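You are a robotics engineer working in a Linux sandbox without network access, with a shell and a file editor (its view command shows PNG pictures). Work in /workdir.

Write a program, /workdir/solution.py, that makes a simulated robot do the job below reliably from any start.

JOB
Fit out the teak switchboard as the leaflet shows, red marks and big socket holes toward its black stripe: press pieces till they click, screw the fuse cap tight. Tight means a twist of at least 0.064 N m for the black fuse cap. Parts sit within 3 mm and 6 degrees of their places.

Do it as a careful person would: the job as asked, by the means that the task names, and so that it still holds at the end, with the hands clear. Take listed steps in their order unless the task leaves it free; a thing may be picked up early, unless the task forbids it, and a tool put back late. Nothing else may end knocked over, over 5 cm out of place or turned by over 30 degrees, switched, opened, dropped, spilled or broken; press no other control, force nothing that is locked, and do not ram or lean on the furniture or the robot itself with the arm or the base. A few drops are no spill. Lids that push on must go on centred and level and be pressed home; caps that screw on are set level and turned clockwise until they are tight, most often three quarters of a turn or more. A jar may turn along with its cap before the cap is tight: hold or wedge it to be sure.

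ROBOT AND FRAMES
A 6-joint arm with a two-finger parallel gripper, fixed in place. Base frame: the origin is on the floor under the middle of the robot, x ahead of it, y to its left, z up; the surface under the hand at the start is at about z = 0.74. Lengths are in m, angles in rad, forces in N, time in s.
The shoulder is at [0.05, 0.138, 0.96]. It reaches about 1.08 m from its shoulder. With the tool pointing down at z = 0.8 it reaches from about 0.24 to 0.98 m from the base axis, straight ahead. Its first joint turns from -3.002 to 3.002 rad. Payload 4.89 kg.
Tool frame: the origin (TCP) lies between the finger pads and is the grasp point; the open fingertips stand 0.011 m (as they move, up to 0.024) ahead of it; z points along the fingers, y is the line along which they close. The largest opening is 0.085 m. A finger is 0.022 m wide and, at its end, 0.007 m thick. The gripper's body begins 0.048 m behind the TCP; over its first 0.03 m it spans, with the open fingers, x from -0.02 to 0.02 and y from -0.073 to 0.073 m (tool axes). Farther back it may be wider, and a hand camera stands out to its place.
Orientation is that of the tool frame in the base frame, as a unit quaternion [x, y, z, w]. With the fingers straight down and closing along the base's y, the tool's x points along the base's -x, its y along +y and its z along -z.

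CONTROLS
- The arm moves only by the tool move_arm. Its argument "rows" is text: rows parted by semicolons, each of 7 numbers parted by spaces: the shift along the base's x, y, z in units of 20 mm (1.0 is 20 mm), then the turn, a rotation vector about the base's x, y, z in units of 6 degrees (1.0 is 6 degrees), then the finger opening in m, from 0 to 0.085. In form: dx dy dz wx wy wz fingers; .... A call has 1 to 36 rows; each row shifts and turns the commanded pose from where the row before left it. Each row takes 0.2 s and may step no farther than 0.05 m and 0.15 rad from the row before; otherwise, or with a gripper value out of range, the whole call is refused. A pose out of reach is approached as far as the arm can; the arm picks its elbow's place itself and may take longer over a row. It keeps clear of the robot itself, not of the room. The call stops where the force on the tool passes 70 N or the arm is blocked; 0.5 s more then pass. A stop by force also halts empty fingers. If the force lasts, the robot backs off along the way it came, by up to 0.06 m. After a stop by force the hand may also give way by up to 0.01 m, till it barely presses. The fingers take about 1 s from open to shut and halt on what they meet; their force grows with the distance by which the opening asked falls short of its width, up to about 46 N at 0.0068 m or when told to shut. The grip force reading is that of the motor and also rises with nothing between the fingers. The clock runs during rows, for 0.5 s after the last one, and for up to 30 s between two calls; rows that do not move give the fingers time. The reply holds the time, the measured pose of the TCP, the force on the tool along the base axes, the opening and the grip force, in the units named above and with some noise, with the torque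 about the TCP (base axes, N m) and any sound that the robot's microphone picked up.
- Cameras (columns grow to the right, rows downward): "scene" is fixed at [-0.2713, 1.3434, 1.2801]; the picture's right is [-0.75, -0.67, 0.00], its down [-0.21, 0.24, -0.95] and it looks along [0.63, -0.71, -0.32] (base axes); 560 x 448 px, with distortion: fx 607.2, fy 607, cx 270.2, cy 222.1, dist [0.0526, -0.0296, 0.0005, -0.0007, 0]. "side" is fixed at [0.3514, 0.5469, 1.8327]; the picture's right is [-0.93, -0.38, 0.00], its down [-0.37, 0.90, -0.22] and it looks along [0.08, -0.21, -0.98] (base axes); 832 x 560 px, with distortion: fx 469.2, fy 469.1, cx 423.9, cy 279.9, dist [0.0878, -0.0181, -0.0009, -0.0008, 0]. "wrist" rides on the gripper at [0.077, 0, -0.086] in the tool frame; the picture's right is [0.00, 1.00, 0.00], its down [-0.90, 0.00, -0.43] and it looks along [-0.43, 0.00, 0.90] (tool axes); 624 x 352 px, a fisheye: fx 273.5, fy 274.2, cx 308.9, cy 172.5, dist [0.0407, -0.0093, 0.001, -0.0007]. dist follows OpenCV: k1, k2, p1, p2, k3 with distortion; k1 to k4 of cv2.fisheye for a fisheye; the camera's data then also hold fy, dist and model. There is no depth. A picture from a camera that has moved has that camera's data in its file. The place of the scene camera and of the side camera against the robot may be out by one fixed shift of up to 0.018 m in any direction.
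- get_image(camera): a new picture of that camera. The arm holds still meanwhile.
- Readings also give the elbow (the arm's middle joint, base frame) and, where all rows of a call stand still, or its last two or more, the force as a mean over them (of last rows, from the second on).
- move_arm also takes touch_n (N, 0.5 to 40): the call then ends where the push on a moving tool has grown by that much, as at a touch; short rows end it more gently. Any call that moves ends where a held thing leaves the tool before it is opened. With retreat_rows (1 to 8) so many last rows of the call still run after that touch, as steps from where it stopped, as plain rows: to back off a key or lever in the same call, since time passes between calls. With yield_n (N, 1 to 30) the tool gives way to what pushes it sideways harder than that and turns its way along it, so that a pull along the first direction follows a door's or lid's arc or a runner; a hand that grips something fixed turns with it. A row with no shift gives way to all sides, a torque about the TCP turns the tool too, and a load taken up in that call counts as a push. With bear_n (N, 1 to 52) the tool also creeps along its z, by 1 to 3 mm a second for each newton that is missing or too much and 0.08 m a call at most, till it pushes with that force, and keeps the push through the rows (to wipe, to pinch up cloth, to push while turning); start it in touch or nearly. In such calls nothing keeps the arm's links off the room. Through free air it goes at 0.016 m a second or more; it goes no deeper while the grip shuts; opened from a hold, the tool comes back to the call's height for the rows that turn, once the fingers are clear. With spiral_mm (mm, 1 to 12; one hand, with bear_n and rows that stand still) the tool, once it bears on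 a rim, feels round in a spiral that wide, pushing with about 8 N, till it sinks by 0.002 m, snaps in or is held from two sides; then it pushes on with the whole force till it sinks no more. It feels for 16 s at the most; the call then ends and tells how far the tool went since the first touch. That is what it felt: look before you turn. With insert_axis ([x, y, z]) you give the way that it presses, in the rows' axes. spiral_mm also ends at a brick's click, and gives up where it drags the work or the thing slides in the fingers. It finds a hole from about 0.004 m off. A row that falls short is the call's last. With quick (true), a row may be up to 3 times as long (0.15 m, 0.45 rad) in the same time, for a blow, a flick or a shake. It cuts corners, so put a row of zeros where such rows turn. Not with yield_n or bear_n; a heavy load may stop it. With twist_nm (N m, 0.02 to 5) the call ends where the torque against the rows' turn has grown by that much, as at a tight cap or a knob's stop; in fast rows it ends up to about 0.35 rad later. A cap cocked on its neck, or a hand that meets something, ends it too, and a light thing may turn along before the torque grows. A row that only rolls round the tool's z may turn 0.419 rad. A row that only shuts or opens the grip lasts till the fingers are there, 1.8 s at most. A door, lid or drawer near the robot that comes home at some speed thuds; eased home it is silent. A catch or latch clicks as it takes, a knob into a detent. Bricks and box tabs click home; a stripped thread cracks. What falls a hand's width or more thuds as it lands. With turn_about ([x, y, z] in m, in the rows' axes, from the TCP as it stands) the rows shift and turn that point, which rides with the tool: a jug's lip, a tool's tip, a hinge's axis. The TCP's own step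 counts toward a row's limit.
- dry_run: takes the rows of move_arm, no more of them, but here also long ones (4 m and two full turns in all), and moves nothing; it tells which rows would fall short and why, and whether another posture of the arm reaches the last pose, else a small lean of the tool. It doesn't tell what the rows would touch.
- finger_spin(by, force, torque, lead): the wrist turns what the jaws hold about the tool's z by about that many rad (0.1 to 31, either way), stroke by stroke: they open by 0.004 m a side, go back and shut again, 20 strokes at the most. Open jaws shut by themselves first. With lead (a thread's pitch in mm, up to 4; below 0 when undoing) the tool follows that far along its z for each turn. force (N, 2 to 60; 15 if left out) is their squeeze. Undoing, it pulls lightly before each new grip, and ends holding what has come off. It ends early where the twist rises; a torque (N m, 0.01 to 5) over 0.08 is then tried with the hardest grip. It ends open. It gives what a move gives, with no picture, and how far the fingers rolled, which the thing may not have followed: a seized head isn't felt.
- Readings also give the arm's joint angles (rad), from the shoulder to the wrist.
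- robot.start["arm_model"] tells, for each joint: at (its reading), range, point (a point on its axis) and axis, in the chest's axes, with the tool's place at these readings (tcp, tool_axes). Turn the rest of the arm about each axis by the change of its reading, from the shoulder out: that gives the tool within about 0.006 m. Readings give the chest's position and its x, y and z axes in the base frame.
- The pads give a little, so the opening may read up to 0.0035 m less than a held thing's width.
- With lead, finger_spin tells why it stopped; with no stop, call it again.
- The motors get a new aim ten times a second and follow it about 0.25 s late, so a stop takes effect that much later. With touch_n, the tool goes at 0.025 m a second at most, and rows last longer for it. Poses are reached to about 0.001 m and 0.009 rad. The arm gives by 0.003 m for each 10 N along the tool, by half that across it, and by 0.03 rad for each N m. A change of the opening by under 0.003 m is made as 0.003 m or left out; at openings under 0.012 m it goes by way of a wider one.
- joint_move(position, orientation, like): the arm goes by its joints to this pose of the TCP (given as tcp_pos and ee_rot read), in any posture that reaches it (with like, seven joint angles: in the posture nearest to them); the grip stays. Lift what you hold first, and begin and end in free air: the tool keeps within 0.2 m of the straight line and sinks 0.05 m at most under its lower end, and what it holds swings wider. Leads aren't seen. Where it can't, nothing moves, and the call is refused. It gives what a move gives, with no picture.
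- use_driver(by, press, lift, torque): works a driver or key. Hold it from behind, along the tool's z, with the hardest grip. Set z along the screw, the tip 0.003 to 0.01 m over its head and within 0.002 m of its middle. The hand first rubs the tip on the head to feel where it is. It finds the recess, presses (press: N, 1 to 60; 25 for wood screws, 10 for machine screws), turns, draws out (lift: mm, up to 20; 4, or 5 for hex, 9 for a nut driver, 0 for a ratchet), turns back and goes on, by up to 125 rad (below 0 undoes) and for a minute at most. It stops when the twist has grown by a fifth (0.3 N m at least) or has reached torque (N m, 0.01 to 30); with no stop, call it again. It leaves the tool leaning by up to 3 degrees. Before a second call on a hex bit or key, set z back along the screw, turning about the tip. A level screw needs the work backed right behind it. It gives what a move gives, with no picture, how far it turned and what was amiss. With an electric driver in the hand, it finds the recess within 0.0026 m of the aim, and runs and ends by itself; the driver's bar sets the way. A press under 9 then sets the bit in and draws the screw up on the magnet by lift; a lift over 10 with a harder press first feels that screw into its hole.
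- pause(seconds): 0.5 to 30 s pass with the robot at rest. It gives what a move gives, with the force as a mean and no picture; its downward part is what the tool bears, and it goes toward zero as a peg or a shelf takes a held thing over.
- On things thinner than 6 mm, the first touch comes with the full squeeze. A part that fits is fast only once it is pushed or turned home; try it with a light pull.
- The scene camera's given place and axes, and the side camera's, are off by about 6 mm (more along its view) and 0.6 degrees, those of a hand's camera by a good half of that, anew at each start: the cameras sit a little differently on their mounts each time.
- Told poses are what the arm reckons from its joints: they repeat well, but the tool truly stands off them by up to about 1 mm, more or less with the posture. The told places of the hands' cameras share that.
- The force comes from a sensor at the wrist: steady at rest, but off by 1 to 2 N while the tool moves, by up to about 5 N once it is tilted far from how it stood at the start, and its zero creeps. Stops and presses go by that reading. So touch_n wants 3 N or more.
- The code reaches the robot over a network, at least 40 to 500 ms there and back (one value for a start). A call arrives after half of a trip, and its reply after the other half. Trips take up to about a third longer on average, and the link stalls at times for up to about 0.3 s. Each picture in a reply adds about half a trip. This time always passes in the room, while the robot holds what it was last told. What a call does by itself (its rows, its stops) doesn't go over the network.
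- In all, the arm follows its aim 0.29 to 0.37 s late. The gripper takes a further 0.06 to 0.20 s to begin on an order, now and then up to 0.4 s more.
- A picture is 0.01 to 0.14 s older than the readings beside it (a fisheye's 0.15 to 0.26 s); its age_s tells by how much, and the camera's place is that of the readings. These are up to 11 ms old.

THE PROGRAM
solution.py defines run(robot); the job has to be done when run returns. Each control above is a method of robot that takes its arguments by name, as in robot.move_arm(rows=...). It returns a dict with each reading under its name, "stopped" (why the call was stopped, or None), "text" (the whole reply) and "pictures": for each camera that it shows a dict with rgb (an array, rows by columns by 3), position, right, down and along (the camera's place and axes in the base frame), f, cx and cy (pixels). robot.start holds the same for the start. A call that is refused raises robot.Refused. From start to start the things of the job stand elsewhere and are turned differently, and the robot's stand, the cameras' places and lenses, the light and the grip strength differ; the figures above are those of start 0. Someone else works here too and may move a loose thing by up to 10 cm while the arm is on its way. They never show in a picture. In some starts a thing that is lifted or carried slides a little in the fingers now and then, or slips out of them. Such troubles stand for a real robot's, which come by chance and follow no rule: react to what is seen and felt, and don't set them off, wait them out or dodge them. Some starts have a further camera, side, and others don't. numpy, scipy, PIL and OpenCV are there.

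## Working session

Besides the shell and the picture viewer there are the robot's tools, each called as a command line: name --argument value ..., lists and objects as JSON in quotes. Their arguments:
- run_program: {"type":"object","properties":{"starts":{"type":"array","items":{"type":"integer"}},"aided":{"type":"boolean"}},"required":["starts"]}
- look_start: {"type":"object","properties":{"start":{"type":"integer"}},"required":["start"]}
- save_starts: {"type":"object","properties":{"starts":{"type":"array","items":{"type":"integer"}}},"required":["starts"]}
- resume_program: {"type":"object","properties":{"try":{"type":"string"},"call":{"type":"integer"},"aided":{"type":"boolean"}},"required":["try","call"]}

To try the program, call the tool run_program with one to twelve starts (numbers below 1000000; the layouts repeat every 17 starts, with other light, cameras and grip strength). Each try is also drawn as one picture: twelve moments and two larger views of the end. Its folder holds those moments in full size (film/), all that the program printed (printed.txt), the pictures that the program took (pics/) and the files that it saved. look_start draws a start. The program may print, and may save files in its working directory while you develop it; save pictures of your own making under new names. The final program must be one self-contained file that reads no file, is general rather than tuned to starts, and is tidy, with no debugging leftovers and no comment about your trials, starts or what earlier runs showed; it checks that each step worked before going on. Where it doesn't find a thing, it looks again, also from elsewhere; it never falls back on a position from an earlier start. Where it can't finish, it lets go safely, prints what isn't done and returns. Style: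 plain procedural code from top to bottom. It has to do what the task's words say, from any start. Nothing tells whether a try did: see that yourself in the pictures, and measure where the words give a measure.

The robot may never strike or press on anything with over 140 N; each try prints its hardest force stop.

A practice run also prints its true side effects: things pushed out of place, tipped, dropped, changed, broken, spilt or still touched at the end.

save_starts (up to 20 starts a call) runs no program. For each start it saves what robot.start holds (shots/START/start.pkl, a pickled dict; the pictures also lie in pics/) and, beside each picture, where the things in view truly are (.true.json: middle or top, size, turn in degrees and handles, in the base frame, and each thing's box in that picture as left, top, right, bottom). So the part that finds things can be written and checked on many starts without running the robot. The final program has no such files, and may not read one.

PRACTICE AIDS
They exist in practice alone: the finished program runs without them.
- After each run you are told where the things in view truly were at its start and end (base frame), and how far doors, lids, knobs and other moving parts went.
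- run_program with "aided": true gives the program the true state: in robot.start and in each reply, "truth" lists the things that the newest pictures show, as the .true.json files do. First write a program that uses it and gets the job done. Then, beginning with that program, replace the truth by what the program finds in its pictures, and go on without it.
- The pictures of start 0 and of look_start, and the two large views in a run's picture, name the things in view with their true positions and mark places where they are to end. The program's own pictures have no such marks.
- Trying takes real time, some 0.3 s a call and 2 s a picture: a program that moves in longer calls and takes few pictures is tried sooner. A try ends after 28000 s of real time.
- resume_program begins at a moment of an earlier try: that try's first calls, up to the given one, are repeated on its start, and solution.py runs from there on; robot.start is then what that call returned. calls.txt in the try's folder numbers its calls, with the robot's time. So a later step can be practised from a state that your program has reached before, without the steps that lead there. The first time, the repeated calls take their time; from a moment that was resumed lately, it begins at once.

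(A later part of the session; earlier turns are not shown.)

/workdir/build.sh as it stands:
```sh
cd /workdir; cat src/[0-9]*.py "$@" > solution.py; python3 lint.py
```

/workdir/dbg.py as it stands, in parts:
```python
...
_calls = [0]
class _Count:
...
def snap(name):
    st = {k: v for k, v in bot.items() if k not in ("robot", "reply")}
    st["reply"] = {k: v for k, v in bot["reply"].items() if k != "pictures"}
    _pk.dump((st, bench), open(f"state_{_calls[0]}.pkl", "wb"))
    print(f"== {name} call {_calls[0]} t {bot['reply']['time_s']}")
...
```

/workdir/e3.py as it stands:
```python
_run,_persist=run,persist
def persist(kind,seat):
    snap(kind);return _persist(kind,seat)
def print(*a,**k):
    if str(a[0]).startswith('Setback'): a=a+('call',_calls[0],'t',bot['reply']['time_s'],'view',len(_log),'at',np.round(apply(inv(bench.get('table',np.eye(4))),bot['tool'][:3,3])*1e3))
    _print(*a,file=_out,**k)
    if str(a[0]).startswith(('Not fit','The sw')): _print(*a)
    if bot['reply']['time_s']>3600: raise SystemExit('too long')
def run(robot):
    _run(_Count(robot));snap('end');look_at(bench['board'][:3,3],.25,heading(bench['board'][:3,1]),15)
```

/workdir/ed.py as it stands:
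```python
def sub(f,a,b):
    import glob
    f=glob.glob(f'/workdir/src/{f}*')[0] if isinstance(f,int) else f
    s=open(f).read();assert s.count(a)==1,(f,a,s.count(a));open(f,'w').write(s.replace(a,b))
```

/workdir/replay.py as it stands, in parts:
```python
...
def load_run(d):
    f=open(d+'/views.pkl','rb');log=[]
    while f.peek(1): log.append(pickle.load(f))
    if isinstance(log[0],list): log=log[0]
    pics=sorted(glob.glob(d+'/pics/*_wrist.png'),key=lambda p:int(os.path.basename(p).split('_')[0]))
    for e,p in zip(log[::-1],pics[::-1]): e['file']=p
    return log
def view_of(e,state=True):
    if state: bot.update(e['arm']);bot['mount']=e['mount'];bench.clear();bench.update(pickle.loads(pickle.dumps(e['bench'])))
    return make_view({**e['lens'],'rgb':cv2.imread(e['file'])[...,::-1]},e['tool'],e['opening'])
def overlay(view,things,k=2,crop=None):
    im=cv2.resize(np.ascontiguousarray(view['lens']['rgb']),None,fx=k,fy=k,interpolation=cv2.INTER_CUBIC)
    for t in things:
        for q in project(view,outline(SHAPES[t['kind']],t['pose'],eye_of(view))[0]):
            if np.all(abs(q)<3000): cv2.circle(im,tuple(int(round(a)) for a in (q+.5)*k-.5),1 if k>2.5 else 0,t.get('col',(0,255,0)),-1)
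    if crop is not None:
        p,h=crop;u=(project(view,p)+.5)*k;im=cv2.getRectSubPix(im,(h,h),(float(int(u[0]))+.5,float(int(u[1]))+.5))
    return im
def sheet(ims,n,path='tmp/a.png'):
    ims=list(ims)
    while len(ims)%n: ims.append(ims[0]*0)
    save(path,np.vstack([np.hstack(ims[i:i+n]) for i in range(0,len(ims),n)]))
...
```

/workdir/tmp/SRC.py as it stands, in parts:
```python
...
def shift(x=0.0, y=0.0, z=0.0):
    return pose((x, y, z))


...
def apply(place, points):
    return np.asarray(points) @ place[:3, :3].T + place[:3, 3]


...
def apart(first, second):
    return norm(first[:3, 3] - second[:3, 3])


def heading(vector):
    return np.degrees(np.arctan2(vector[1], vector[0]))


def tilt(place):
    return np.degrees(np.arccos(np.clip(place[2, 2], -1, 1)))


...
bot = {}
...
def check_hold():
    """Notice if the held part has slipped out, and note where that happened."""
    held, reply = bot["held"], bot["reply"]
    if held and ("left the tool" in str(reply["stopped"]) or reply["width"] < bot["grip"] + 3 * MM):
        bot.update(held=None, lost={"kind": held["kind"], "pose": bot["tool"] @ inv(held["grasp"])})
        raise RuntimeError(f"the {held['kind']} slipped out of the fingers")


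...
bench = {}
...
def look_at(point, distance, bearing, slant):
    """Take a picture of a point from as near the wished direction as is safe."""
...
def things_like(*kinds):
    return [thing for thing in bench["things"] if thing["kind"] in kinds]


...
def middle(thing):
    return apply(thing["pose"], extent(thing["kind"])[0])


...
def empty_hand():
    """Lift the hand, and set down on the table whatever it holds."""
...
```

View /workdir/tmp/a.png

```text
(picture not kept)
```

```bash
cd /workdir && python3 - <<'E'
from ed import sub
sub(7,'if support < 0.5 or apart(place','if support < 0.33 or apart(place')
sub(7,'if support > 0.55:\n        held','if support > 0.45:\n        held')
E
cat > e8.py <<'E'
# practice only: let go of carried parts to test the recovery
ODDS={'frame':.45,'knob':.9,'fuse':.9,'cap':.9,'regulator':.4,'holder':.4,'socket':.2}
_inj={'left':None,'done':False,'rng':None,'was':None}
class _Drop:
    def __init__(s,r): s.r=r;s.start=r.start;s.Refused=r.Refused;_inj['rng']=np.random.default_rng(int(np.asarray(r.start['pictures']['wrist']['rgb']).sum()) if r.start.get('pictures') else 1)
    def __getattr__(s,n): return getattr(s.r,n)
    def move_arm(s,rows,**k):
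        h=bot['held'];rng=_inj['rng']
        if h and not _inj['done']:
            _inj['done']=True
            _inj['left']=int(rng.integers(8,30)) if rng.random()<ODDS.get(h['kind'],.1) else None
        if not h: _inj['left']=None
        R=rows.split(';')
        if h and _inj['left'] is not None and not k:
            if _inj['left']<len(R):
                n=_inj['left'];_inj['left']=None;w=min(.085,h['width']+.012)
                R=R[:n]+[' '.join(r.split()[:6]+[f'{w:.4f}']) for r in (R[n:n+3]+['0 0 0 0 0 0 0']*6)[:min(7,36-n)]]
                r=s.r.move_arm(rows=';'.join(R));r=s.r.pause(seconds=1);_calls[0]+=1
                r['stopped']='the thing left the tool';print('INJECT',h['kind']);return r
            _inj['left']-=len(R)
        return s.r.move_arm(rows=rows,**k)
def persist(kind,seat):
    snap(kind);_inj['done']=False
    try: ok=_persist(kind,seat)
    except Exception: print('CRASH',__import__('traceback').format_exc());ok=False
    if not ok:
        print('Setback: FAILED',kind);bot['lost']=None
        try: empty_hand()
        except Exception: pass
    return True
def run(robot):
    _run(_Count(_Drop(robot)));snap('end');look_at(bench['board'][:3,3],.25,heading(bench['board'][:3,1]),15)
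E
sed -i 's/>3300/>3600/' e3.py; sh build.sh dbg.py e3.py e8.py; cat sb.sh
```

```text
unused: [] 1628 lines
# setbacks of a batch: sh sb.sh 020
for d in runs/$1_*; do echo "## $d"; awk '/^==/{k=$2} /^Setback/{n++; if(n<='${2:-7}') print "  " k ":" substr($0,9)}' $d/log.txt | tr -s ' ' | cut -c1-190; done
```

run_program --starts '[220,221,222,223,224,225,226,227]' --aided true

```text
start 220: the program ran to its end; ended at 2596 s after 1081 calls; force stops 5, the hardest at 100 N; side effects: none; picture: runs/022_start220/film.png
truly, at the start (base frame, m): cartridge fuse middle [0.47, 0.68, 0.756], turned -90.0 degrees; socket module middle [0.601, 0.018, 0.756], turned 92.0 degrees; socket module middle [0.706, 0.144, 0.756], turned -101.0 degrees; rocker switch module middle [0.599, 0.12, 0.752], turned 45.0 degrees; rocker switch module middle [0.415, 0.23, 0.752], turned -14.0 degrees; rocker switch module middle [0.438, -0.058, 0.752], turned -60.0 degrees; rocker switch module middle [0.58, 0.218, 0.752], turned -132.0 degrees; rocker switch module middle [0.438, 0.473, 0.752], turned 3.0 degrees; rocker switch module middle [0.548, -0.104, 0.752], turned -93.0 degrees; fan regulator middle [0.805, 0.12, 0.761], turned -152.0 degrees; blue bell push middle [0.479, 0.244, 0.752], turned 141.0 degrees; blank module middle [0.674, 0.035, 0.752], turned 136.0 degrees; red pilot lamp middle [0.441, 0.16, 0.752], turned -57.0 degrees; fuse holder middle [0.762, 0.486, 0.752], turned -58.0 degrees; beige cover frame middle [0.698, 0.725, 0.757], turned -90.0 degrees; beige cover frame middle [0.555, 0.744, 0.755], turned -91.0 degrees
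truly, at the end (base frame, m): cartridge fuse middle [0.557, 0.61, 0.743], turned 104.0 degrees; socket module middle [0.643, 0.41, 0.781], turned -90.0 degrees; socket module middle [0.643, 0.335, 0.781], turned -90.0 degrees; rocker switch module middle [0.557, 0.473, 0.783], turned -90.0 degrees; rocker switch module middle [0.557, 0.498, 0.783], turned -90.0 degrees; rocker switch module middle [0.557, 0.423, 0.783], turned -90.0 degrees; rocker switch module middle [0.643, 0.448, 0.783], turned -90.0 degrees; rocker switch module middle [0.643, 0.373, 0.783], turned -90.0 degrees; rocker switch module middle [0.557, 0.448, 0.783], turned -90.0 degrees; fan regulator middle [0.557, 0.385, 0.787], turned -90.0 degrees; blue bell push middle [0.557, 0.348, 0.783], turned -90.0 degrees; blank module middle [0.557, 0.323, 0.781], turned -90.0 degrees; red pilot lamp middle [0.643, 0.497, 0.783], turned -90.0 degrees; fuse holder middle [0.643, 0.472, 0.784], turned 90.0 degrees; beige cover frame middle [0.557, 0.41, 0.789], turned -90.0 degrees; beige cover frame middle [0.643, 0.41, 0.789], turned -90.0 degrees
The switchboard is fitted out.

start 221: the program ran to its end; ended at 2291 s after 1063 calls; force stops 1, the hardest at 76 N; side effects: none; picture: runs/022_start221/film.png
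truly, at the start (base frame, m): cartridge fuse middle [0.47, 0.68, 0.756], turned -90.0 degrees; socket module middle [0.571, 0.189, 0.756], turned -130.0 degrees; socket module middle [0.405, 0.123, 0.756], turned -12.0 degrees; rocker switch module middle [0.817, 0.125, 0.752], turned 64.0 degrees; rocker switch module middle [0.553, 0.057, 0.752], turned -161.0 degrees; rocker switch module middle [0.422, 0.367, 0.752], turned -120.0 degrees; rocker switch module middle [0.434, 0.207, 0.752], turned 137.0 degrees; rocker switch module middle [0.577, -0.055, 0.752], turned 74.0 degrees; rocker switch module middle [0.397, 0.044, 0.752], turned -10.0 degrees; fan regulator middle [0.399, 0.292, 0.761], turned 76.0 degrees; blue bell push middle [0.459, 0.27, 0.752], turned -175.0 degrees; blank module middle [0.681, 0.165, 0.752], turned -83.0 degrees; red pilot lamp middle [0.687, 0.027, 0.752], turned -166.0 degrees; fuse holder middle [0.467, -0.017, 0.752], turned -118.0 degrees; beige cover frame middle [0.705, 0.705, 0.757], turned -90.0 degrees; beige cover frame middle [0.591, 0.726, 0.757], turned -89.0 degrees
truly, at the end (base frame, m): cartridge fuse middle [0.554, 0.58, 0.743], turned -140.0 degrees; socket module middle [0.643, 0.41, 0.781], turned -90.0 degrees; socket module middle [0.643, 0.335, 0.781], turned -90.0 degrees; rocker switch module middle [0.557, 0.447, 0.783], turned -90.0 degrees; rocker switch module middle [0.557, 0.423, 0.783], turned -90.0 degrees; rocker switch module middle [0.643, 0.447, 0.783], turned -90.0 degrees; rocker switch module middle [0.557, 0.498, 0.783], turned -90.0 degrees; rocker switch module middle [0.643, 0.373, 0.783], turned -90.0 degrees; rocker switch module middle [0.557, 0.472, 0.783], turned -90.0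 degrees; fan regulator middle [0.557, 0.385, 0.787], turned 90.0 degrees; blue bell push middle [0.557, 0.348, 0.783], turned -90.0 degrees; blank module middle [0.557, 0.322, 0.781], turned -90.0 degrees; red pilot lamp middle [0.643, 0.497, 0.783], turned -90.0 degrees; fuse holder middle [0.643, 0.473, 0.785], turned -91.0 degrees; beige cover frame middle [0.643, 0.41, 0.789], turned -90.0 degrees; beige cover frame middle [0.557, 0.41, 0.789], turned -90.0 degrees
The switchboard is fitted out.

start 222: the program ran to its end; ended at 2447 s after 1182 calls; force stops 0; side effects: none; picture: runs/022_start222/film.png
truly, at the start (base frame, m): cartridge fuse middle [0.62, 0.63, 0.756], turned -90.0 degrees; socket module middle [0.83, 0.182, 0.756], turned 97.0 degrees; socket module middle [0.706, -0.197, 0.756], turned -61.0 degrees; rocker switch module middle [0.808, 0.024, 0.752], turned 173.0 degrees; rocker switch module middle [0.599, 0.277, 0.752], turned -47.0 degrees; rocker switch module middle [0.923, 0.325, 0.752], turned 24.0 degrees; rocker switch module middle [0.552, -0.011, 0.752], turned -119.0 degrees; rocker switch module middle [0.654, 0.201, 0.752], turned 47.0 degrees; rocker switch module middle [0.594, 0.069, 0.752], turned 84.0 degrees; fan regulator middle [0.744, 0.077, 0.761], turned -89.0 degrees; blue bell push middle [0.667, -0.04, 0.752], turned 66.0 degrees; blank module middle [0.677, 0.088, 0.752], turned 153.0 degrees; red pilot lamp middle [0.907, 0.03, 0.752], turned -83.0 degrees; fuse holder middle [0.916, 0.209, 0.752], turned -40.0 degrees; beige cover frame middle [0.855, 0.678, 0.757], turned -90.0 degrees; beige cover frame middle [0.705, 0.673, 0.757], turned -96.0 degrees
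truly, at the end (base frame, m): cartridge fuse middle [0.793, 0.423, 0.801], turned -55.0 degrees; socket module middle [0.793, 0.36, 0.781], turned -90.0 degrees; socket module middle [0.793, 0.285, 0.781], turned -90.0 degrees; rocker switch module middle [0.793, 0.398, 0.783], turned -90.0 degrees; rocker switch module middle [0.793, 0.323, 0.783], turned -90.0 degrees; rocker switch module middle [0.707, 0.373, 0.783], turned -90.0 degrees; rocker switch module middle [0.707, 0.398, 0.783], turned -90.0 degrees; rocker switch module middle [0.707, 0.423, 0.783], turned -90.0 degrees; rocker switch module middle [0.707, 0.448, 0.783], turned -90.0 degrees; fan regulator middle [0.707, 0.335, 0.787], turned -90.0 degrees; blue bell push middle [0.707, 0.298, 0.783], turned 90.0 degrees; blank module middle [0.707, 0.273, 0.781], turned -90.0 degrees; red pilot lamp middle [0.962, 0.383, 0.759], turned -21.0 degrees; fuse holder middle [0.793, 0.423, 0.784], turned -89.0 degrees; beige cover frame middle [0.793, 0.36, 0.789], turned -90.0 degrees; beige cover frame middle [0.707, 0.36, 0.789], turned -90.0 degrees
The switchboard is fitted out.

start 223: the program ran to its end; ended at 2021 s after 1030 calls; force stops 0; side effects: none; picture: runs/022_start223/film.png
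truly, at the start (base frame, m): cartridge fuse middle [0.62, 0.63, 0.756], turned -90.0 degrees; socket module middle [0.69, -0.023, 0.756], turned 21.0 degrees; socket module middle [0.83, -0.064, 0.756], turned -155.0 degrees; rocker switch module middle [0.922, 0.001, 0.752], turned 7.0 degrees; rocker switch module middle [0.578, 0.368, 0.752], turned -122.0 degrees; rocker switch module middle [0.915, 0.099, 0.752], turned -101.0 degrees; rocker switch module middle [0.579, 0.076, 0.752], turned -56.0 degrees; rocker switch module middle [0.6, -0.082, 0.752], turned -165.0 degrees; rocker switch module middle [0.589, 0.223, 0.752], turned -131.0 degrees; fan regulator middle [0.874, 0.177, 0.761], turned 105.0 degrees; blue bell push middle [0.682, -0.204, 0.752], turned -96.0 degrees; blank module middle [0.664, 0.165, 0.752], turned 168.0 degrees; red pilot lamp middle [0.756, 0.157, 0.752], turned 131.0 degrees; fuse holder middle [0.826, 0.055, 0.752], turned 107.0 degrees; beige cover frame middle [0.856, 0.635, 0.757], turned -93.0 degrees; beige cover frame middle [0.713, 0.667, 0.757], turned -89.0 degrees
truly, at the end (base frame, m): cartridge fuse middle [0.758, 0.491, 0.745], turned -90.0 degrees; socket module middle [0.793, 0.285, 0.781], turned -90.0 degrees; socket module middle [0.793, 0.36, 0.781], turned -90.0 degrees; rocker switch module middle [0.707, 0.398, 0.783], turned -90.0 degrees; rocker switch module middle [0.793, 0.323, 0.783], turned -90.0 degrees; rocker switch module middle [0.793, 0.397, 0.783], turned -90.0 degrees; rocker switch module middle [0.707, 0.423, 0.783], turned -90.0 degrees; rocker switch module middle [0.707, 0.373, 0.783], turned -90.0 degrees; rocker switch module middle [0.707, 0.447, 0.783], turned -90.0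 degrees; fan regulator middle [0.707, 0.335, 0.787], turned 90.0 degrees; blue bell push middle [0.707, 0.298, 0.783], turned -90.0 degrees; blank module middle [0.707, 0.272, 0.781], turned -90.0 degrees; red pilot lamp middle [0.793, 0.447, 0.783], turned -90.0 degrees; fuse holder middle [0.793, 0.422, 0.785], turned -90.0 degrees; beige cover frame middle [0.707, 0.36, 0.789], turned -90.0 degrees; beige cover frame middle [0.793, 0.36, 0.789], turned -90.0 degrees
The switchboard is fitted out.

start 224: the program ran to its end; ended at 2007 s after 1031 calls; force stops 0; side effects: none; picture: runs/022_start224/film.png
truly, at the start (base frame, m): cartridge fuse middle [0.52, 0.58, 0.756], turned -90.0 degrees; socket module middle [0.72, -0.213, 0.756], turned 36.0 degrees; socket module middle [0.616, -0.018, 0.756], turned 150.0 degrees; rocker switch module middle [0.816, 0.059, 0.752], turned 6.0 degrees; rocker switch module middle [0.783, -0.007, 0.752], turned -104.0 degrees; rocker switch module middle [0.448, 0.308, 0.752], turned 24.0 degrees; rocker switch module middle [0.474, 0.142, 0.752], turned -171.0 degrees; rocker switch module middle [0.482, -0.081, 0.752], turned -130.0 degrees; rocker switch module middle [0.697, -0.084, 0.752], turned -7.0 degrees; fan regulator middle [0.523, -0.196, 0.761], turned -119.0 degrees; blue bell push middle [0.593, 0.13, 0.752], turned 149.0 degrees; blank module middle [0.629, -0.139, 0.752], turned 57.0 degrees; red pilot lamp middle [0.81, 0.24, 0.752], turned -82.0 degrees; fuse holder middle [0.671, 0.111, 0.752], turned -27.0 degrees; beige cover frame middle [0.787, 0.619, 0.752], turned -93.0 degrees; beige cover frame middle [0.653, 0.626, 0.757], turned -92.0 degrees
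truly, at the end (base frame, m): cartridge fuse middle [0.725, 0.102, 0.776], turned -179.0 degrees; socket module middle [0.693, 0.235, 0.781], turned -90.0 degrees; socket module middle [0.693, 0.31, 0.781], turned -90.0 degrees; rocker switch module middle [0.607, 0.397, 0.783], turned -90.0 degrees; rocker switch module middle [0.693, 0.347, 0.783], turned -90.0 degrees; rocker switch module middle [0.607, 0.373, 0.783], turned -90.0 degrees; rocker switch module middle [0.693, 0.272, 0.783], turned -90.0 degrees; rocker switch module middle [0.607, 0.323, 0.783], turned -90.0 degrees; rocker switch module middle [0.607, 0.348, 0.783], turned -90.0 degrees; fan regulator middle [0.607, 0.285, 0.787], turned -90.0 degrees; blue bell push middle [0.607, 0.248, 0.783], turned -90.0 degrees; blank module middle [0.607, 0.223, 0.781], turned 90.0 degrees; red pilot lamp middle [0.693, 0.398, 0.783], turned -90.0 degrees; fuse holder middle [0.725, 0.102, 0.759], turned -90.0 degrees; beige cover frame middle [0.607, 0.31, 0.789], turned -90.0 degrees; beige cover frame middle [0.693, 0.31, 0.79], turned -90.0 degrees
The switchboard is fitted out.

start 225: the program ran to its end; ended at 2296 s after 1064 calls; force stops 0; side effects: none; picture: runs/022_start225/film.png
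truly, at the start (base frame, m): cartridge fuse middle [0.53, -0.205, 0.756], turned -135.0 degrees; socket module middle [0.246, -0.65, 0.756], turned -47.0 degrees; socket module middle [0.289, -0.401, 0.756], turned 41.0 degrees; rocker switch module middle [0.332, -0.834, 0.752], turned 175.0 degrees; rocker switch module middle [0.309, -0.696, 0.752], turned -72.0 degrees; rocker switch module middle [0.176, -0.798, 0.752], turned 85.0 degrees; rocker switch module middle [0.008, -0.694, 0.752], turned 141.0 degrees; rocker switch module middle [0.163, -0.508, 0.752], turned -37.0 degrees; rocker switch module middle [0.346, -0.617, 0.753], turned -123.0 degrees; fan regulator middle [0.21, -0.55, 0.761], turned 50.0 degrees; blue bell push middle [0.084, -0.775, 0.752], turned -111.0 degrees; blank module middle [0.256, -0.78, 0.752], turned 55.0 degrees; red pilot lamp middle [0.145, -0.618, 0.752], turned 77.0 degrees; fuse holder middle [0.449, -0.718, 0.752], turned 81.0 degrees; beige cover frame middle [0.714, -0.354, 0.757], turned -135.0 degrees; beige cover frame middle [0.629, -0.269, 0.757], turned -135.0 degrees
truly, at the end (base frame, m): cartridge fuse middle [0.532, -0.281, 0.743], turned -141.0 degrees; socket module middle [0.409, -0.571, 0.781], turned -135.0 degrees; socket module middle [0.462, -0.518, 0.781], turned -135.0 degrees; rocker switch module middle [0.436, -0.545, 0.783], turned -135.0 degrees; rocker switch module middle [0.489, -0.492, 0.783], turned -135.0 degrees; rocker switch module middle [0.463, -0.396, 0.783], turned -135.0 degrees; rocker switch module middle [0.428, -0.431, 0.783], turned -135.0 degrees; rocker switch module middle [0.445, -0.413, 0.783], turned -134.0 degrees; rocker switch module middle [0.41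, -0.449, 0.783], turned -135.0 degrees; fan regulator middle [0.383, -0.475, 0.787], turned 45.0 degrees; blue bell push middle [0.357, -0.502, 0.783], turned -135.0 degrees; blank module middle [0.339, -0.52, 0.781], turned 45.0 degrees; red pilot lamp middle [0.524, -0.456, 0.783], turned -136.0 degrees; fuse holder middle [0.506, -0.474, 0.785], turned 44.0 degrees; beige cover frame middle [0.401, -0.457, 0.789], turned -135.0 degrees; beige cover frame middle [0.462, -0.518, 0.789], turned -135.0 degrees
The switchboard is fitted out.

start 226: the program crashed; ended at 3617 s after 1439 calls; force stops 0; side effects: none; picture: runs/022_start226/film.png
truly, at the start (base frame, m): cartridge fuse middle [0.52, 0.58, 0.756], turned -90.0 degrees; socket module middle [0.616, -0.065, 0.756], turned -126.0 degrees; socket module middle [0.496, -0.026, 0.756], turned 101.0 degrees; rocker switch module middle [0.703, -0.004, 0.752], turned 180.0 degrees; rocker switch module middle [0.457, 0.279, 0.752], turned 140.0 degrees; rocker switch module middle [0.502, 0.202, 0.752], turned 52.0 degrees; rocker switch module middle [0.574, 0.058, 0.752], turned 73.0 degrees; rocker switch module middle [0.808, -0.117, 0.752], turned -50.0 degrees; rocker switch module middle [0.839, -0.015, 0.752], turned -86.0 degrees; fan regulator middle [0.65, 0.108, 0.761], turned 166.0 degrees; blue bell push middle [0.495, -0.156, 0.752], turned -148.0 degrees; blank module middle [0.511, 0.125, 0.752], turned -152.0 degrees; red pilot lamp middle [0.815, 0.25, 0.752], turned -22.0 degrees; fuse holder middle [0.8, -0.189, 0.752], turned -179.0 degrees; beige cover frame middle [0.751, 0.62, 0.757], turned -93.0 degrees; beige cover frame middle [0.629, 0.626, 0.757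], turned -86.0 degrees
truly, at the end (base frame, m): cartridge fuse middle [0.52, 0.58, 0.756], turned -90.0 degrees; socket module middle [0.693, 0.31, 0.781], turned -90.0 degrees; socket module middle [0.693, 0.235, 0.781], turned -90.0 degrees; rocker switch module middle [0.607, 0.322, 0.783], turned -90.0 degrees; rocker switch module middle [0.607, 0.398, 0.783], turned -90.0 degrees; rocker switch module middle [0.693, 0.273, 0.783], turned -90.0 degrees; rocker switch module middle [0.607, 0.372, 0.783], turned -90.0 degrees; rocker switch module middle [0.607, 0.347, 0.783], turned -90.0 degrees; rocker switch module middle [0.693, 0.348, 0.783], turned -90.0 degrees; fan regulator middle [0.607, 0.285, 0.787], turned -90.0 degrees; blue bell push middle [0.607, 0.247, 0.783], turned -90.0 degrees; blank module middle [0.607, 0.222, 0.782], turned -90.0 degrees; red pilot lamp middle [0.693, 0.397, 0.783], turned -90.0 degrees; fuse holder middle [0.693, 0.372, 0.784], turned -90.0 degrees; beige cover frame middle [0.622, 0.359, 0.799], turned -86.0 degrees; beige cover frame middle [0.635, -0.15, 0.743], turned -60.0 degrees
too long

start 227: the program ran to its end; ended at 2274 s after 1141 calls; force stops 0; side effects: none; picture: runs/022_start227/film.png
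truly, at the start (base frame, m): cartridge fuse middle [0.57, 0.68, 0.756], turned -90.0 degrees; socket module middle [0.688, -0.004, 0.756], turned 42.0 degrees; socket module middle [0.777, 0.232, 0.756], turned 171.0 degrees; rocker switch module middle [0.887, 0.148, 0.752], turned -71.0 degrees; rocker switch module middle [0.85, 0.32, 0.752], turned -41.0 degrees; rocker switch module middle [0.731, -0.091, 0.752], turned 44.0 degrees; rocker switch module middle [0.539, 0.28, 0.752], turned 88.0 degrees; rocker switch module middle [0.542, -0.027, 0.752], turned 55.0 degrees; rocker switch module middle [0.763, 0.151, 0.752], turned -51.0 degrees; fan regulator middle [0.648, 0.211, 0.761], turned 47.0 degrees; blue bell push middle [0.62, -0.085, 0.752], turned -30.0 degrees; blank module middle [0.762, 0.078, 0.752], turned -42.0 degrees; red pilot lamp middle [0.554, 0.094, 0.752], turned 19.0 degrees; fuse holder middle [0.689, 0.097, 0.752], turned -12.0 degrees; beige cover frame middle [0.837, 0.719, 0.757], turned -97.0 degrees; beige cover frame middle [0.697, 0.721, 0.757], turned -93.0 degrees
truly, at the end (base frame, m): cartridge fuse middle [0.794, 0.444, 0.792], turned -84.0 degrees; socket module middle [0.743, 0.335, 0.781], turned -90.0 degrees; socket module middle [0.743, 0.41, 0.781], turned -90.0 degrees; rocker switch module middle [0.743, 0.447, 0.783], turned -90.0 degrees; rocker switch module middle [0.657, 0.423, 0.783], turned -90.0 degrees; rocker switch module middle [0.657, 0.448, 0.783], turned -90.0 degrees; rocker switch module middle [0.657, 0.473, 0.783], turned -90.0 degrees; rocker switch module middle [0.657, 0.498, 0.783], turned -89.0 degrees; rocker switch module middle [0.743, 0.373, 0.783], turned -90.0 degrees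; fan regulator middle [0.657, 0.385, 0.787], turned 90.0 degrees; blue bell push middle [0.657, 0.347, 0.783], turned 90.0 degrees; blank module middle [0.657, 0.323, 0.781], turned -90.0 degrees; red pilot lamp middle [0.743, 0.498, 0.783], turned -90.0 degrees; fuse holder middle [0.743, 0.473, 0.785], turned -91.0 degrees; beige cover frame middle [0.743, 0.41, 0.789], turned -90.0 degrees; beige cover frame middle [0.657, 0.41, 0.789], turned -90.0 degrees
The switchboard is fitted out.
```

```bash
cd /workdir; for d in runs/022_*; do echo "## $d"; grep '^Setback' $d/log.txt | sed -e 's/Setback: //; s/ t [0-9.]* view / v/; s/ call / c/; s/ out of the fingers//; s/the //g; s/\.//g' | tr -s ' ' | awk '{k=$1$2$3; if (k!=p) print "  " $0; p=k}' | cut -c1-120; grep -A12 CRASH $d/log.txt | tail -4; done
```

```text
## runs/022_start220
  socket slipped c68 v28 at [ 75 61 117]
  socket is no longer where it was c94 v38 at [391 0 89]
  rocker slipped c285 v77 at [ 288 -144 112]
  rocker slipped c306 v83 at [196 -24 108]
  holder slipped c605 v137 at [207 137 130]
  holder does not go in c643 v145 at [-49 43 97]
  frame slipped c764 v163 at [-119 3 117]
  fuse slipped c837 v178 at [-151 -32 112]
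  fingers missed stray fuse c848 v181 at [-195 -46 28]
  fuse slipped c873 v187 at [-218 -43 79]
  fuse slipped c888 v190 at [-215 -45 46]
  fuse slipped c903 v193 at [-218 -46 45]
  FAILED fuse c903 v193 at [-218 -46 45]
  cap slipped c919 v196 at [-136 -56 110]
  cap does not go in c951 v204 at [-44 43 118]
  FAILED cap c1071 v224 at [-81 42 117]
## runs/022_start221
  fingers missed socket c102 v35 at [ 286 -194 89]
  rocker slipped c210 v59 at [110 33 121]
  frame slipped c603 v126 at [-90 18 117]
  no frame is to be had c683 v156 at [168 162 221]
  knob slipped c816 v209 at [-106 -113 110]
  fuse slipped c862 v220 at [-152 -31 112]
  no fuse is to be had c901 v238 at [-231 -62 220]
  FAILED fuse c1033 v298 at [-231 -62 221]
## runs/022_start222
  rocker slipped c209 v60 at [ 85 -2 121]
  camera cannot get a view c419 v104 at [ 28 91 203]
  no rocker is to be had c477 v127 at [119 183 203]
  regulator slipped c538 v138 at [ 43 -40 127]
  bell slipped c623 v154 at [304 -76 85]
  lamp slipped c722 v173 at [-59 48 130]
  no lamp is to be had c751 v187 at [ 89 -123 210]
  FAILED lamp c843 v231 at [ 119 -124 209]
  frame slipped c858 v234 at [-116 -48 113]
  frame slipped c904 v244 at [-206 -49 81]
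  cap slipped c1005 v264 at [-229 -57 96]
  cap does not go in c1052 v275 at [-75 30 118]
  FAILED cap c1172 v295 at [-75 31 118]
## runs/022_start223
  frame slipped c588 v128 at [-37 11 119]
  fuse slipped c686 v148 at [-92 18 124]
  no fuse is to be had c725 v166 at [-229 -89 214]
  FAILED fuse c857 v226 at [-228 -88 214]
  cap slipped c870 v229 at [-105 -17 112]
  cap does not go in c900 v237 at [-63 43 126]
  FAILED cap c1020 v257 at [-63 43 126]
## runs/022_start224
  rocker is no longer where it was c122 v40 at [251 158 75]
  rocker slipped c358 v85 at [ 317 -137 104]
  frame slipped c587 v127 at [ 64 -43 130]
  frame slipped c633 v137 at [-30 43 91]
  no frame is to be had c661 v150 at [ 143 -117 215]
  FAILED frame c753 v194 at [ 84 -117 215]
  knob slipped c767 v197 at [ 25 -43 115]
  fingers missed stray knob c778 v200 at [-0 42 84]
  FAILED knob c826 v212 at [ 1 42 84]
  cap slipped c865 v221 at [-63 43 116]
  cap is not home c914 v230 at [-63 43 134]
  no cap is to be had c958 v246 at [ 114 -117 216]
  FAILED cap c1027 v279 at [ 114 -118 215]
## runs/022_start225
  socket slipped c67 v28 at [ 38 -161 100]
  regulator slipped c477 v109 at [ 25 -43 109]
  lamp slipped c681 v146 at [108 -27 130]
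  frame slipped c797 v176 at [-141 21 119]
  fuse slipped c867 v191 at [-92 18 125]
  fuse slipped c879 v194 at [-210 -65 71]
  fingers missed stray fuse c891 v197 at [-218 -79 26]
  no fuse is to be had c931 v215 at [-224 -63 227]
  FAILED fuse c997 v245 at [-224 -63 227]
  cap slipped c1010 v248 at [-259 -48 98]
  cap is no longer where it was c1025 v254 at [-312 -78 78]
## runs/022_start226
  rocker is no longer where it was c293 v70 at [314 103 58]
  regulator slipped c396 v90 at [ 25 -43 130]
  frame slipped c642 v134 at [ 30 -44 130]
  no frame is to be had c816 v180 at [ 149 -121 212]
  FAILED frame c1208 v308 at [ 88 -122 212]
  no frame is to be had c1306 v340 at [ 119 -122 212]
## runs/022_start227
  socket slipped c105 v36 at [342 -0 93]
  rocker slipped c347 v86 at [358 -2 83]
  knob slipped c732 v158 at [-200 -103 94]
  knob does not go in c765 v166 at [ 26 -43 112]
  FAILED knob c882 v186 at [ 25 -43 113]
  fuse slipped c903 v190 at [-63 42 116]
  no fuse is to be had c942 v208 at [-229 -89 214]
  FAILED fuse c1074 v268 at [-229 -89 213]
  cap slipped c1088 v271 at [-63 28 128]
```

```bash
cd /workdir && cat > t5.py <<'E'
from replay import *
ims=[]
for d,n in (('220',178),('221',220),('223',148),('225',191),('227',190)):
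    log=load_run('runs/022_start'+d)
    for e in log[n:n+3]:
        v=view_of(e);T=[t for x in log[n:n+3] for t in x['truth'] if 'cartridge' in t['name']]
        if not T: print(d,'none');continue
        t=T[0]
        ims.append(overlay(v,[],k=4,crop=(np.array(t['centre']),300)))
    print(d,[(apply(inv(bench['table']),t['centre'])*1e3,t['tilt']) for t in T])
sheet([ims[i] for j in range(3) for i in range(j,len(ims),3)],5)
E
python3 t5.py
```

```text
220 [(array([-196. ,  -42.9,    3. ]), 90), (array([-196. ,  -42.9,    3. ]), 90), (array([-196. ,  -42.9,    3. ]), 90)]
221 [(array([-169.6,  -45.9,    3.2]), 90), (array([-169.6,  -45.9,    3.2]), 90), (array([-169.6,  -45.9,    3.2]), 90)]
223 [(array([-131.2,    7.8,    5.7]), 90), (array([-131.2,    7.8,    5.7]), 90), (array([-131.2,    7.8,    5.7]), 90)]
225 [(array([-214.5,  -73.5,    2.6]), 90), (array([-214.5,  -73.5,    2.6]), 90), (array([-214.5,  -73.5,    2.6]), 90)]
227 [(array([-33.8,  93.9,  51.8]), 106), (array([-33.8,  93.9,  51.8]), 106), (array([-33.8,  93.9,  51.8]), 106)]
```

View /workdir/tmp/a.png

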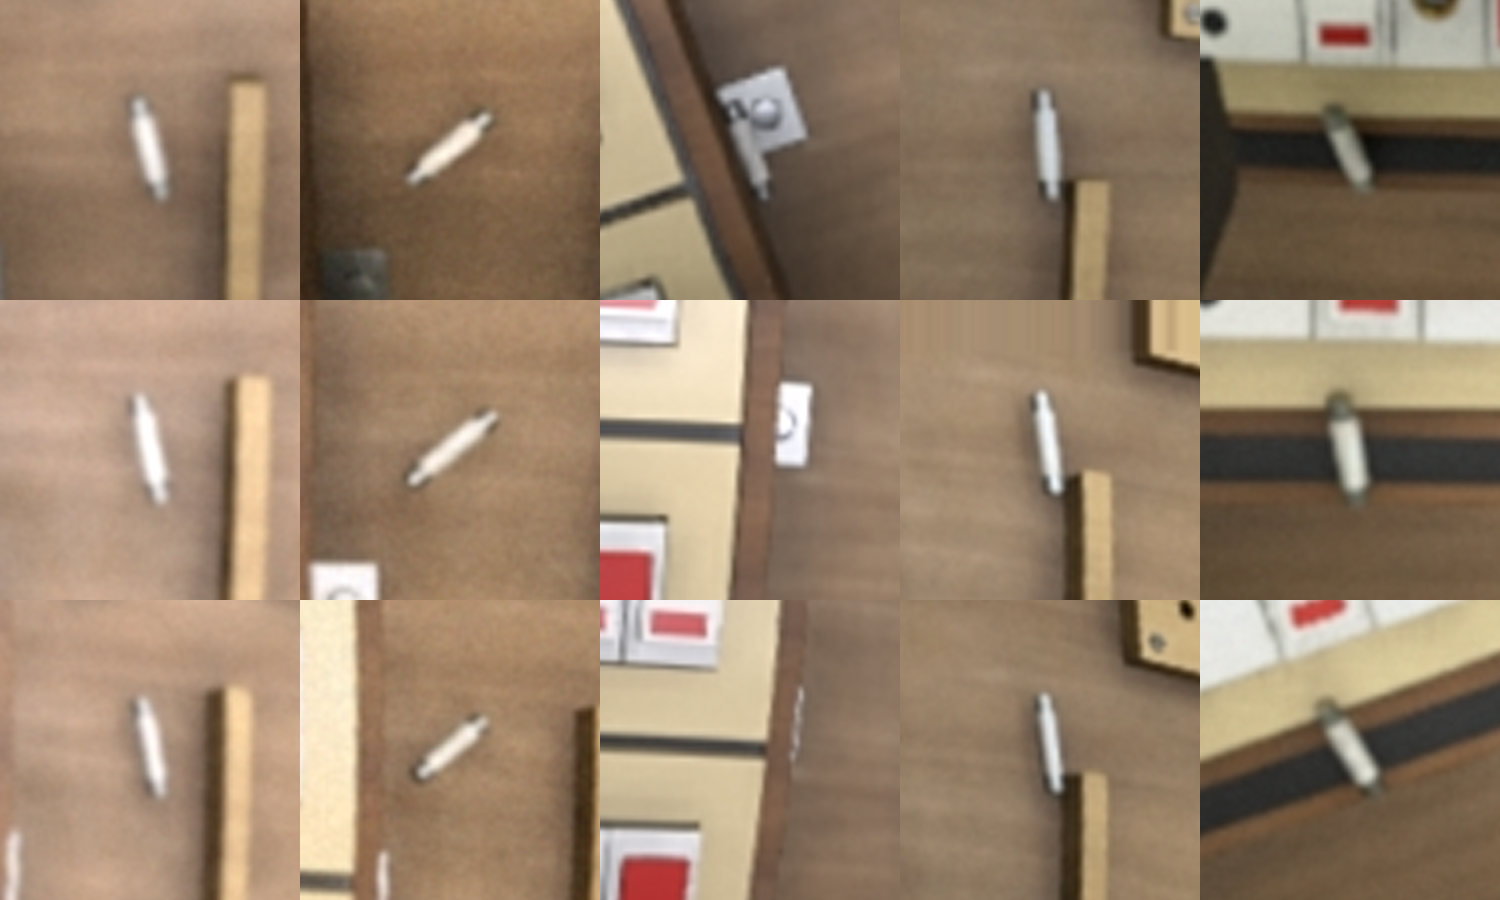

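```bash
cd /workdir && cat > t5.py <<'E'
from replay import *
ims=[]
for d,n,k in (('220',196,'cap'),('222',264,'cap'),('223',229,'cap'),('225',248,'cap'),('227',271,'cap'),('224',221,'cap'),('221',209,'knob'),('227',158,'knob')):
    log=load_run('runs/022_start'+d)
    es=[e for e in log[n:n+12] if 'inspect' in e['who']][:2]+[e for e in log[n:n+22] if e['who'][-1]=='pick'][:1]+[e for e in log[n:n+22] if e['who'][-1]=='check_grasp'][:1]
    for e in es:
        v=view_of(e);t=things_like(k)
        p=middle(t[-1]) if t and not e['held'] else (v['tool']@shift(z=.02))[:3,3]
        im=overlay(v,[],k=3,crop=(p,230));ims.append(np.uint8(255*(im/255)**.6))
    v=view_of(es[2]);t=things_like(k)[-1];print(d,len(es),k,apply(inv(bench['table']),middle(t))*1e3,round(tilt(t['pose'])))
sheet([ims[i] for j in range(4) for i in range(j,len(ims),4)],8)
E
python3 t5.py; grep -A60 '== cap' runs/022_start224/log.txt | cut -c1-160 | head -24
```

```text
220 4 cap [-161.9  -82.3    9.3] 89
222 4 cap [-290.2  -66.3    9.4] 89
223 4 cap [-185.7  -53.5   12.6] 1
225 4 cap [-312.1  -78.2   11.4] 0
227 4 cap [ -65.3 -172.3   10.8] 0
224 4 cap [209.   75.   10.5] 1
221 4 knob [-236.2  -99.7    8.3] 1
227 4 knob [-228.2  -86.2    9.4] 2
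== cap call 849 t 1594.6
seen ('cap', 0.86)
plan 0 0.0197 0.002
pre 0.78 [-0.02 -0.07  0.01]
shut 0.0196 51.7 [-1.1, 1.5, 0.8] None
hand 0.52 [ 0.21  0.14 -0.1 ]
INJECT cap
Setback: the cap slipped out of the fingers. call 865 t 1625.6 view 221 at [-63.  43. 116.]
stray 0.0196 -2.221121351697608e-05 [-4.2, -0.4, 1.4]
seen ('cap', 0.83)
plan 0 0.0197 0.002
pre 0.69 [-0.12  0.24 -0.07]
shut 0.0192 51.4 [-0.1, 1.4, 1.1] None
hand 0.62 [-0.15  0.15 -0.07]
down [ 0.46 -0.39  3.49] [-0.2, 1.5, 1.1]
push [ 0.56 -0.39  3.49] [-0.5, 1.4, 3.4]
   > 909 [-0.2, 1.8, 0.2] fingers rolled: 18.623 / strokes: 8 / stopped: the twist at the wrist rose to the torque asked for
spin the twist at the wrist rose to the torque asked for 18.623
touch [0.01 0.31 2.1 ] []
press [0.01 0.31 2.1 ] [-0.2, 1.7, 1.0] []
Setback: the cap is not home. call 914 t 1790.5 view 230 at [-63.  43. 134.]
stray 0.0196 7.77887864830129e-05 [-2.7, 2.2, 0.5]
   > 926 [0.0, 1.5, -0.8] heard: pop
Setback: no cap is to be had. call 958 t 1860.6 view 246 at [ 114. -117.  216.]
```

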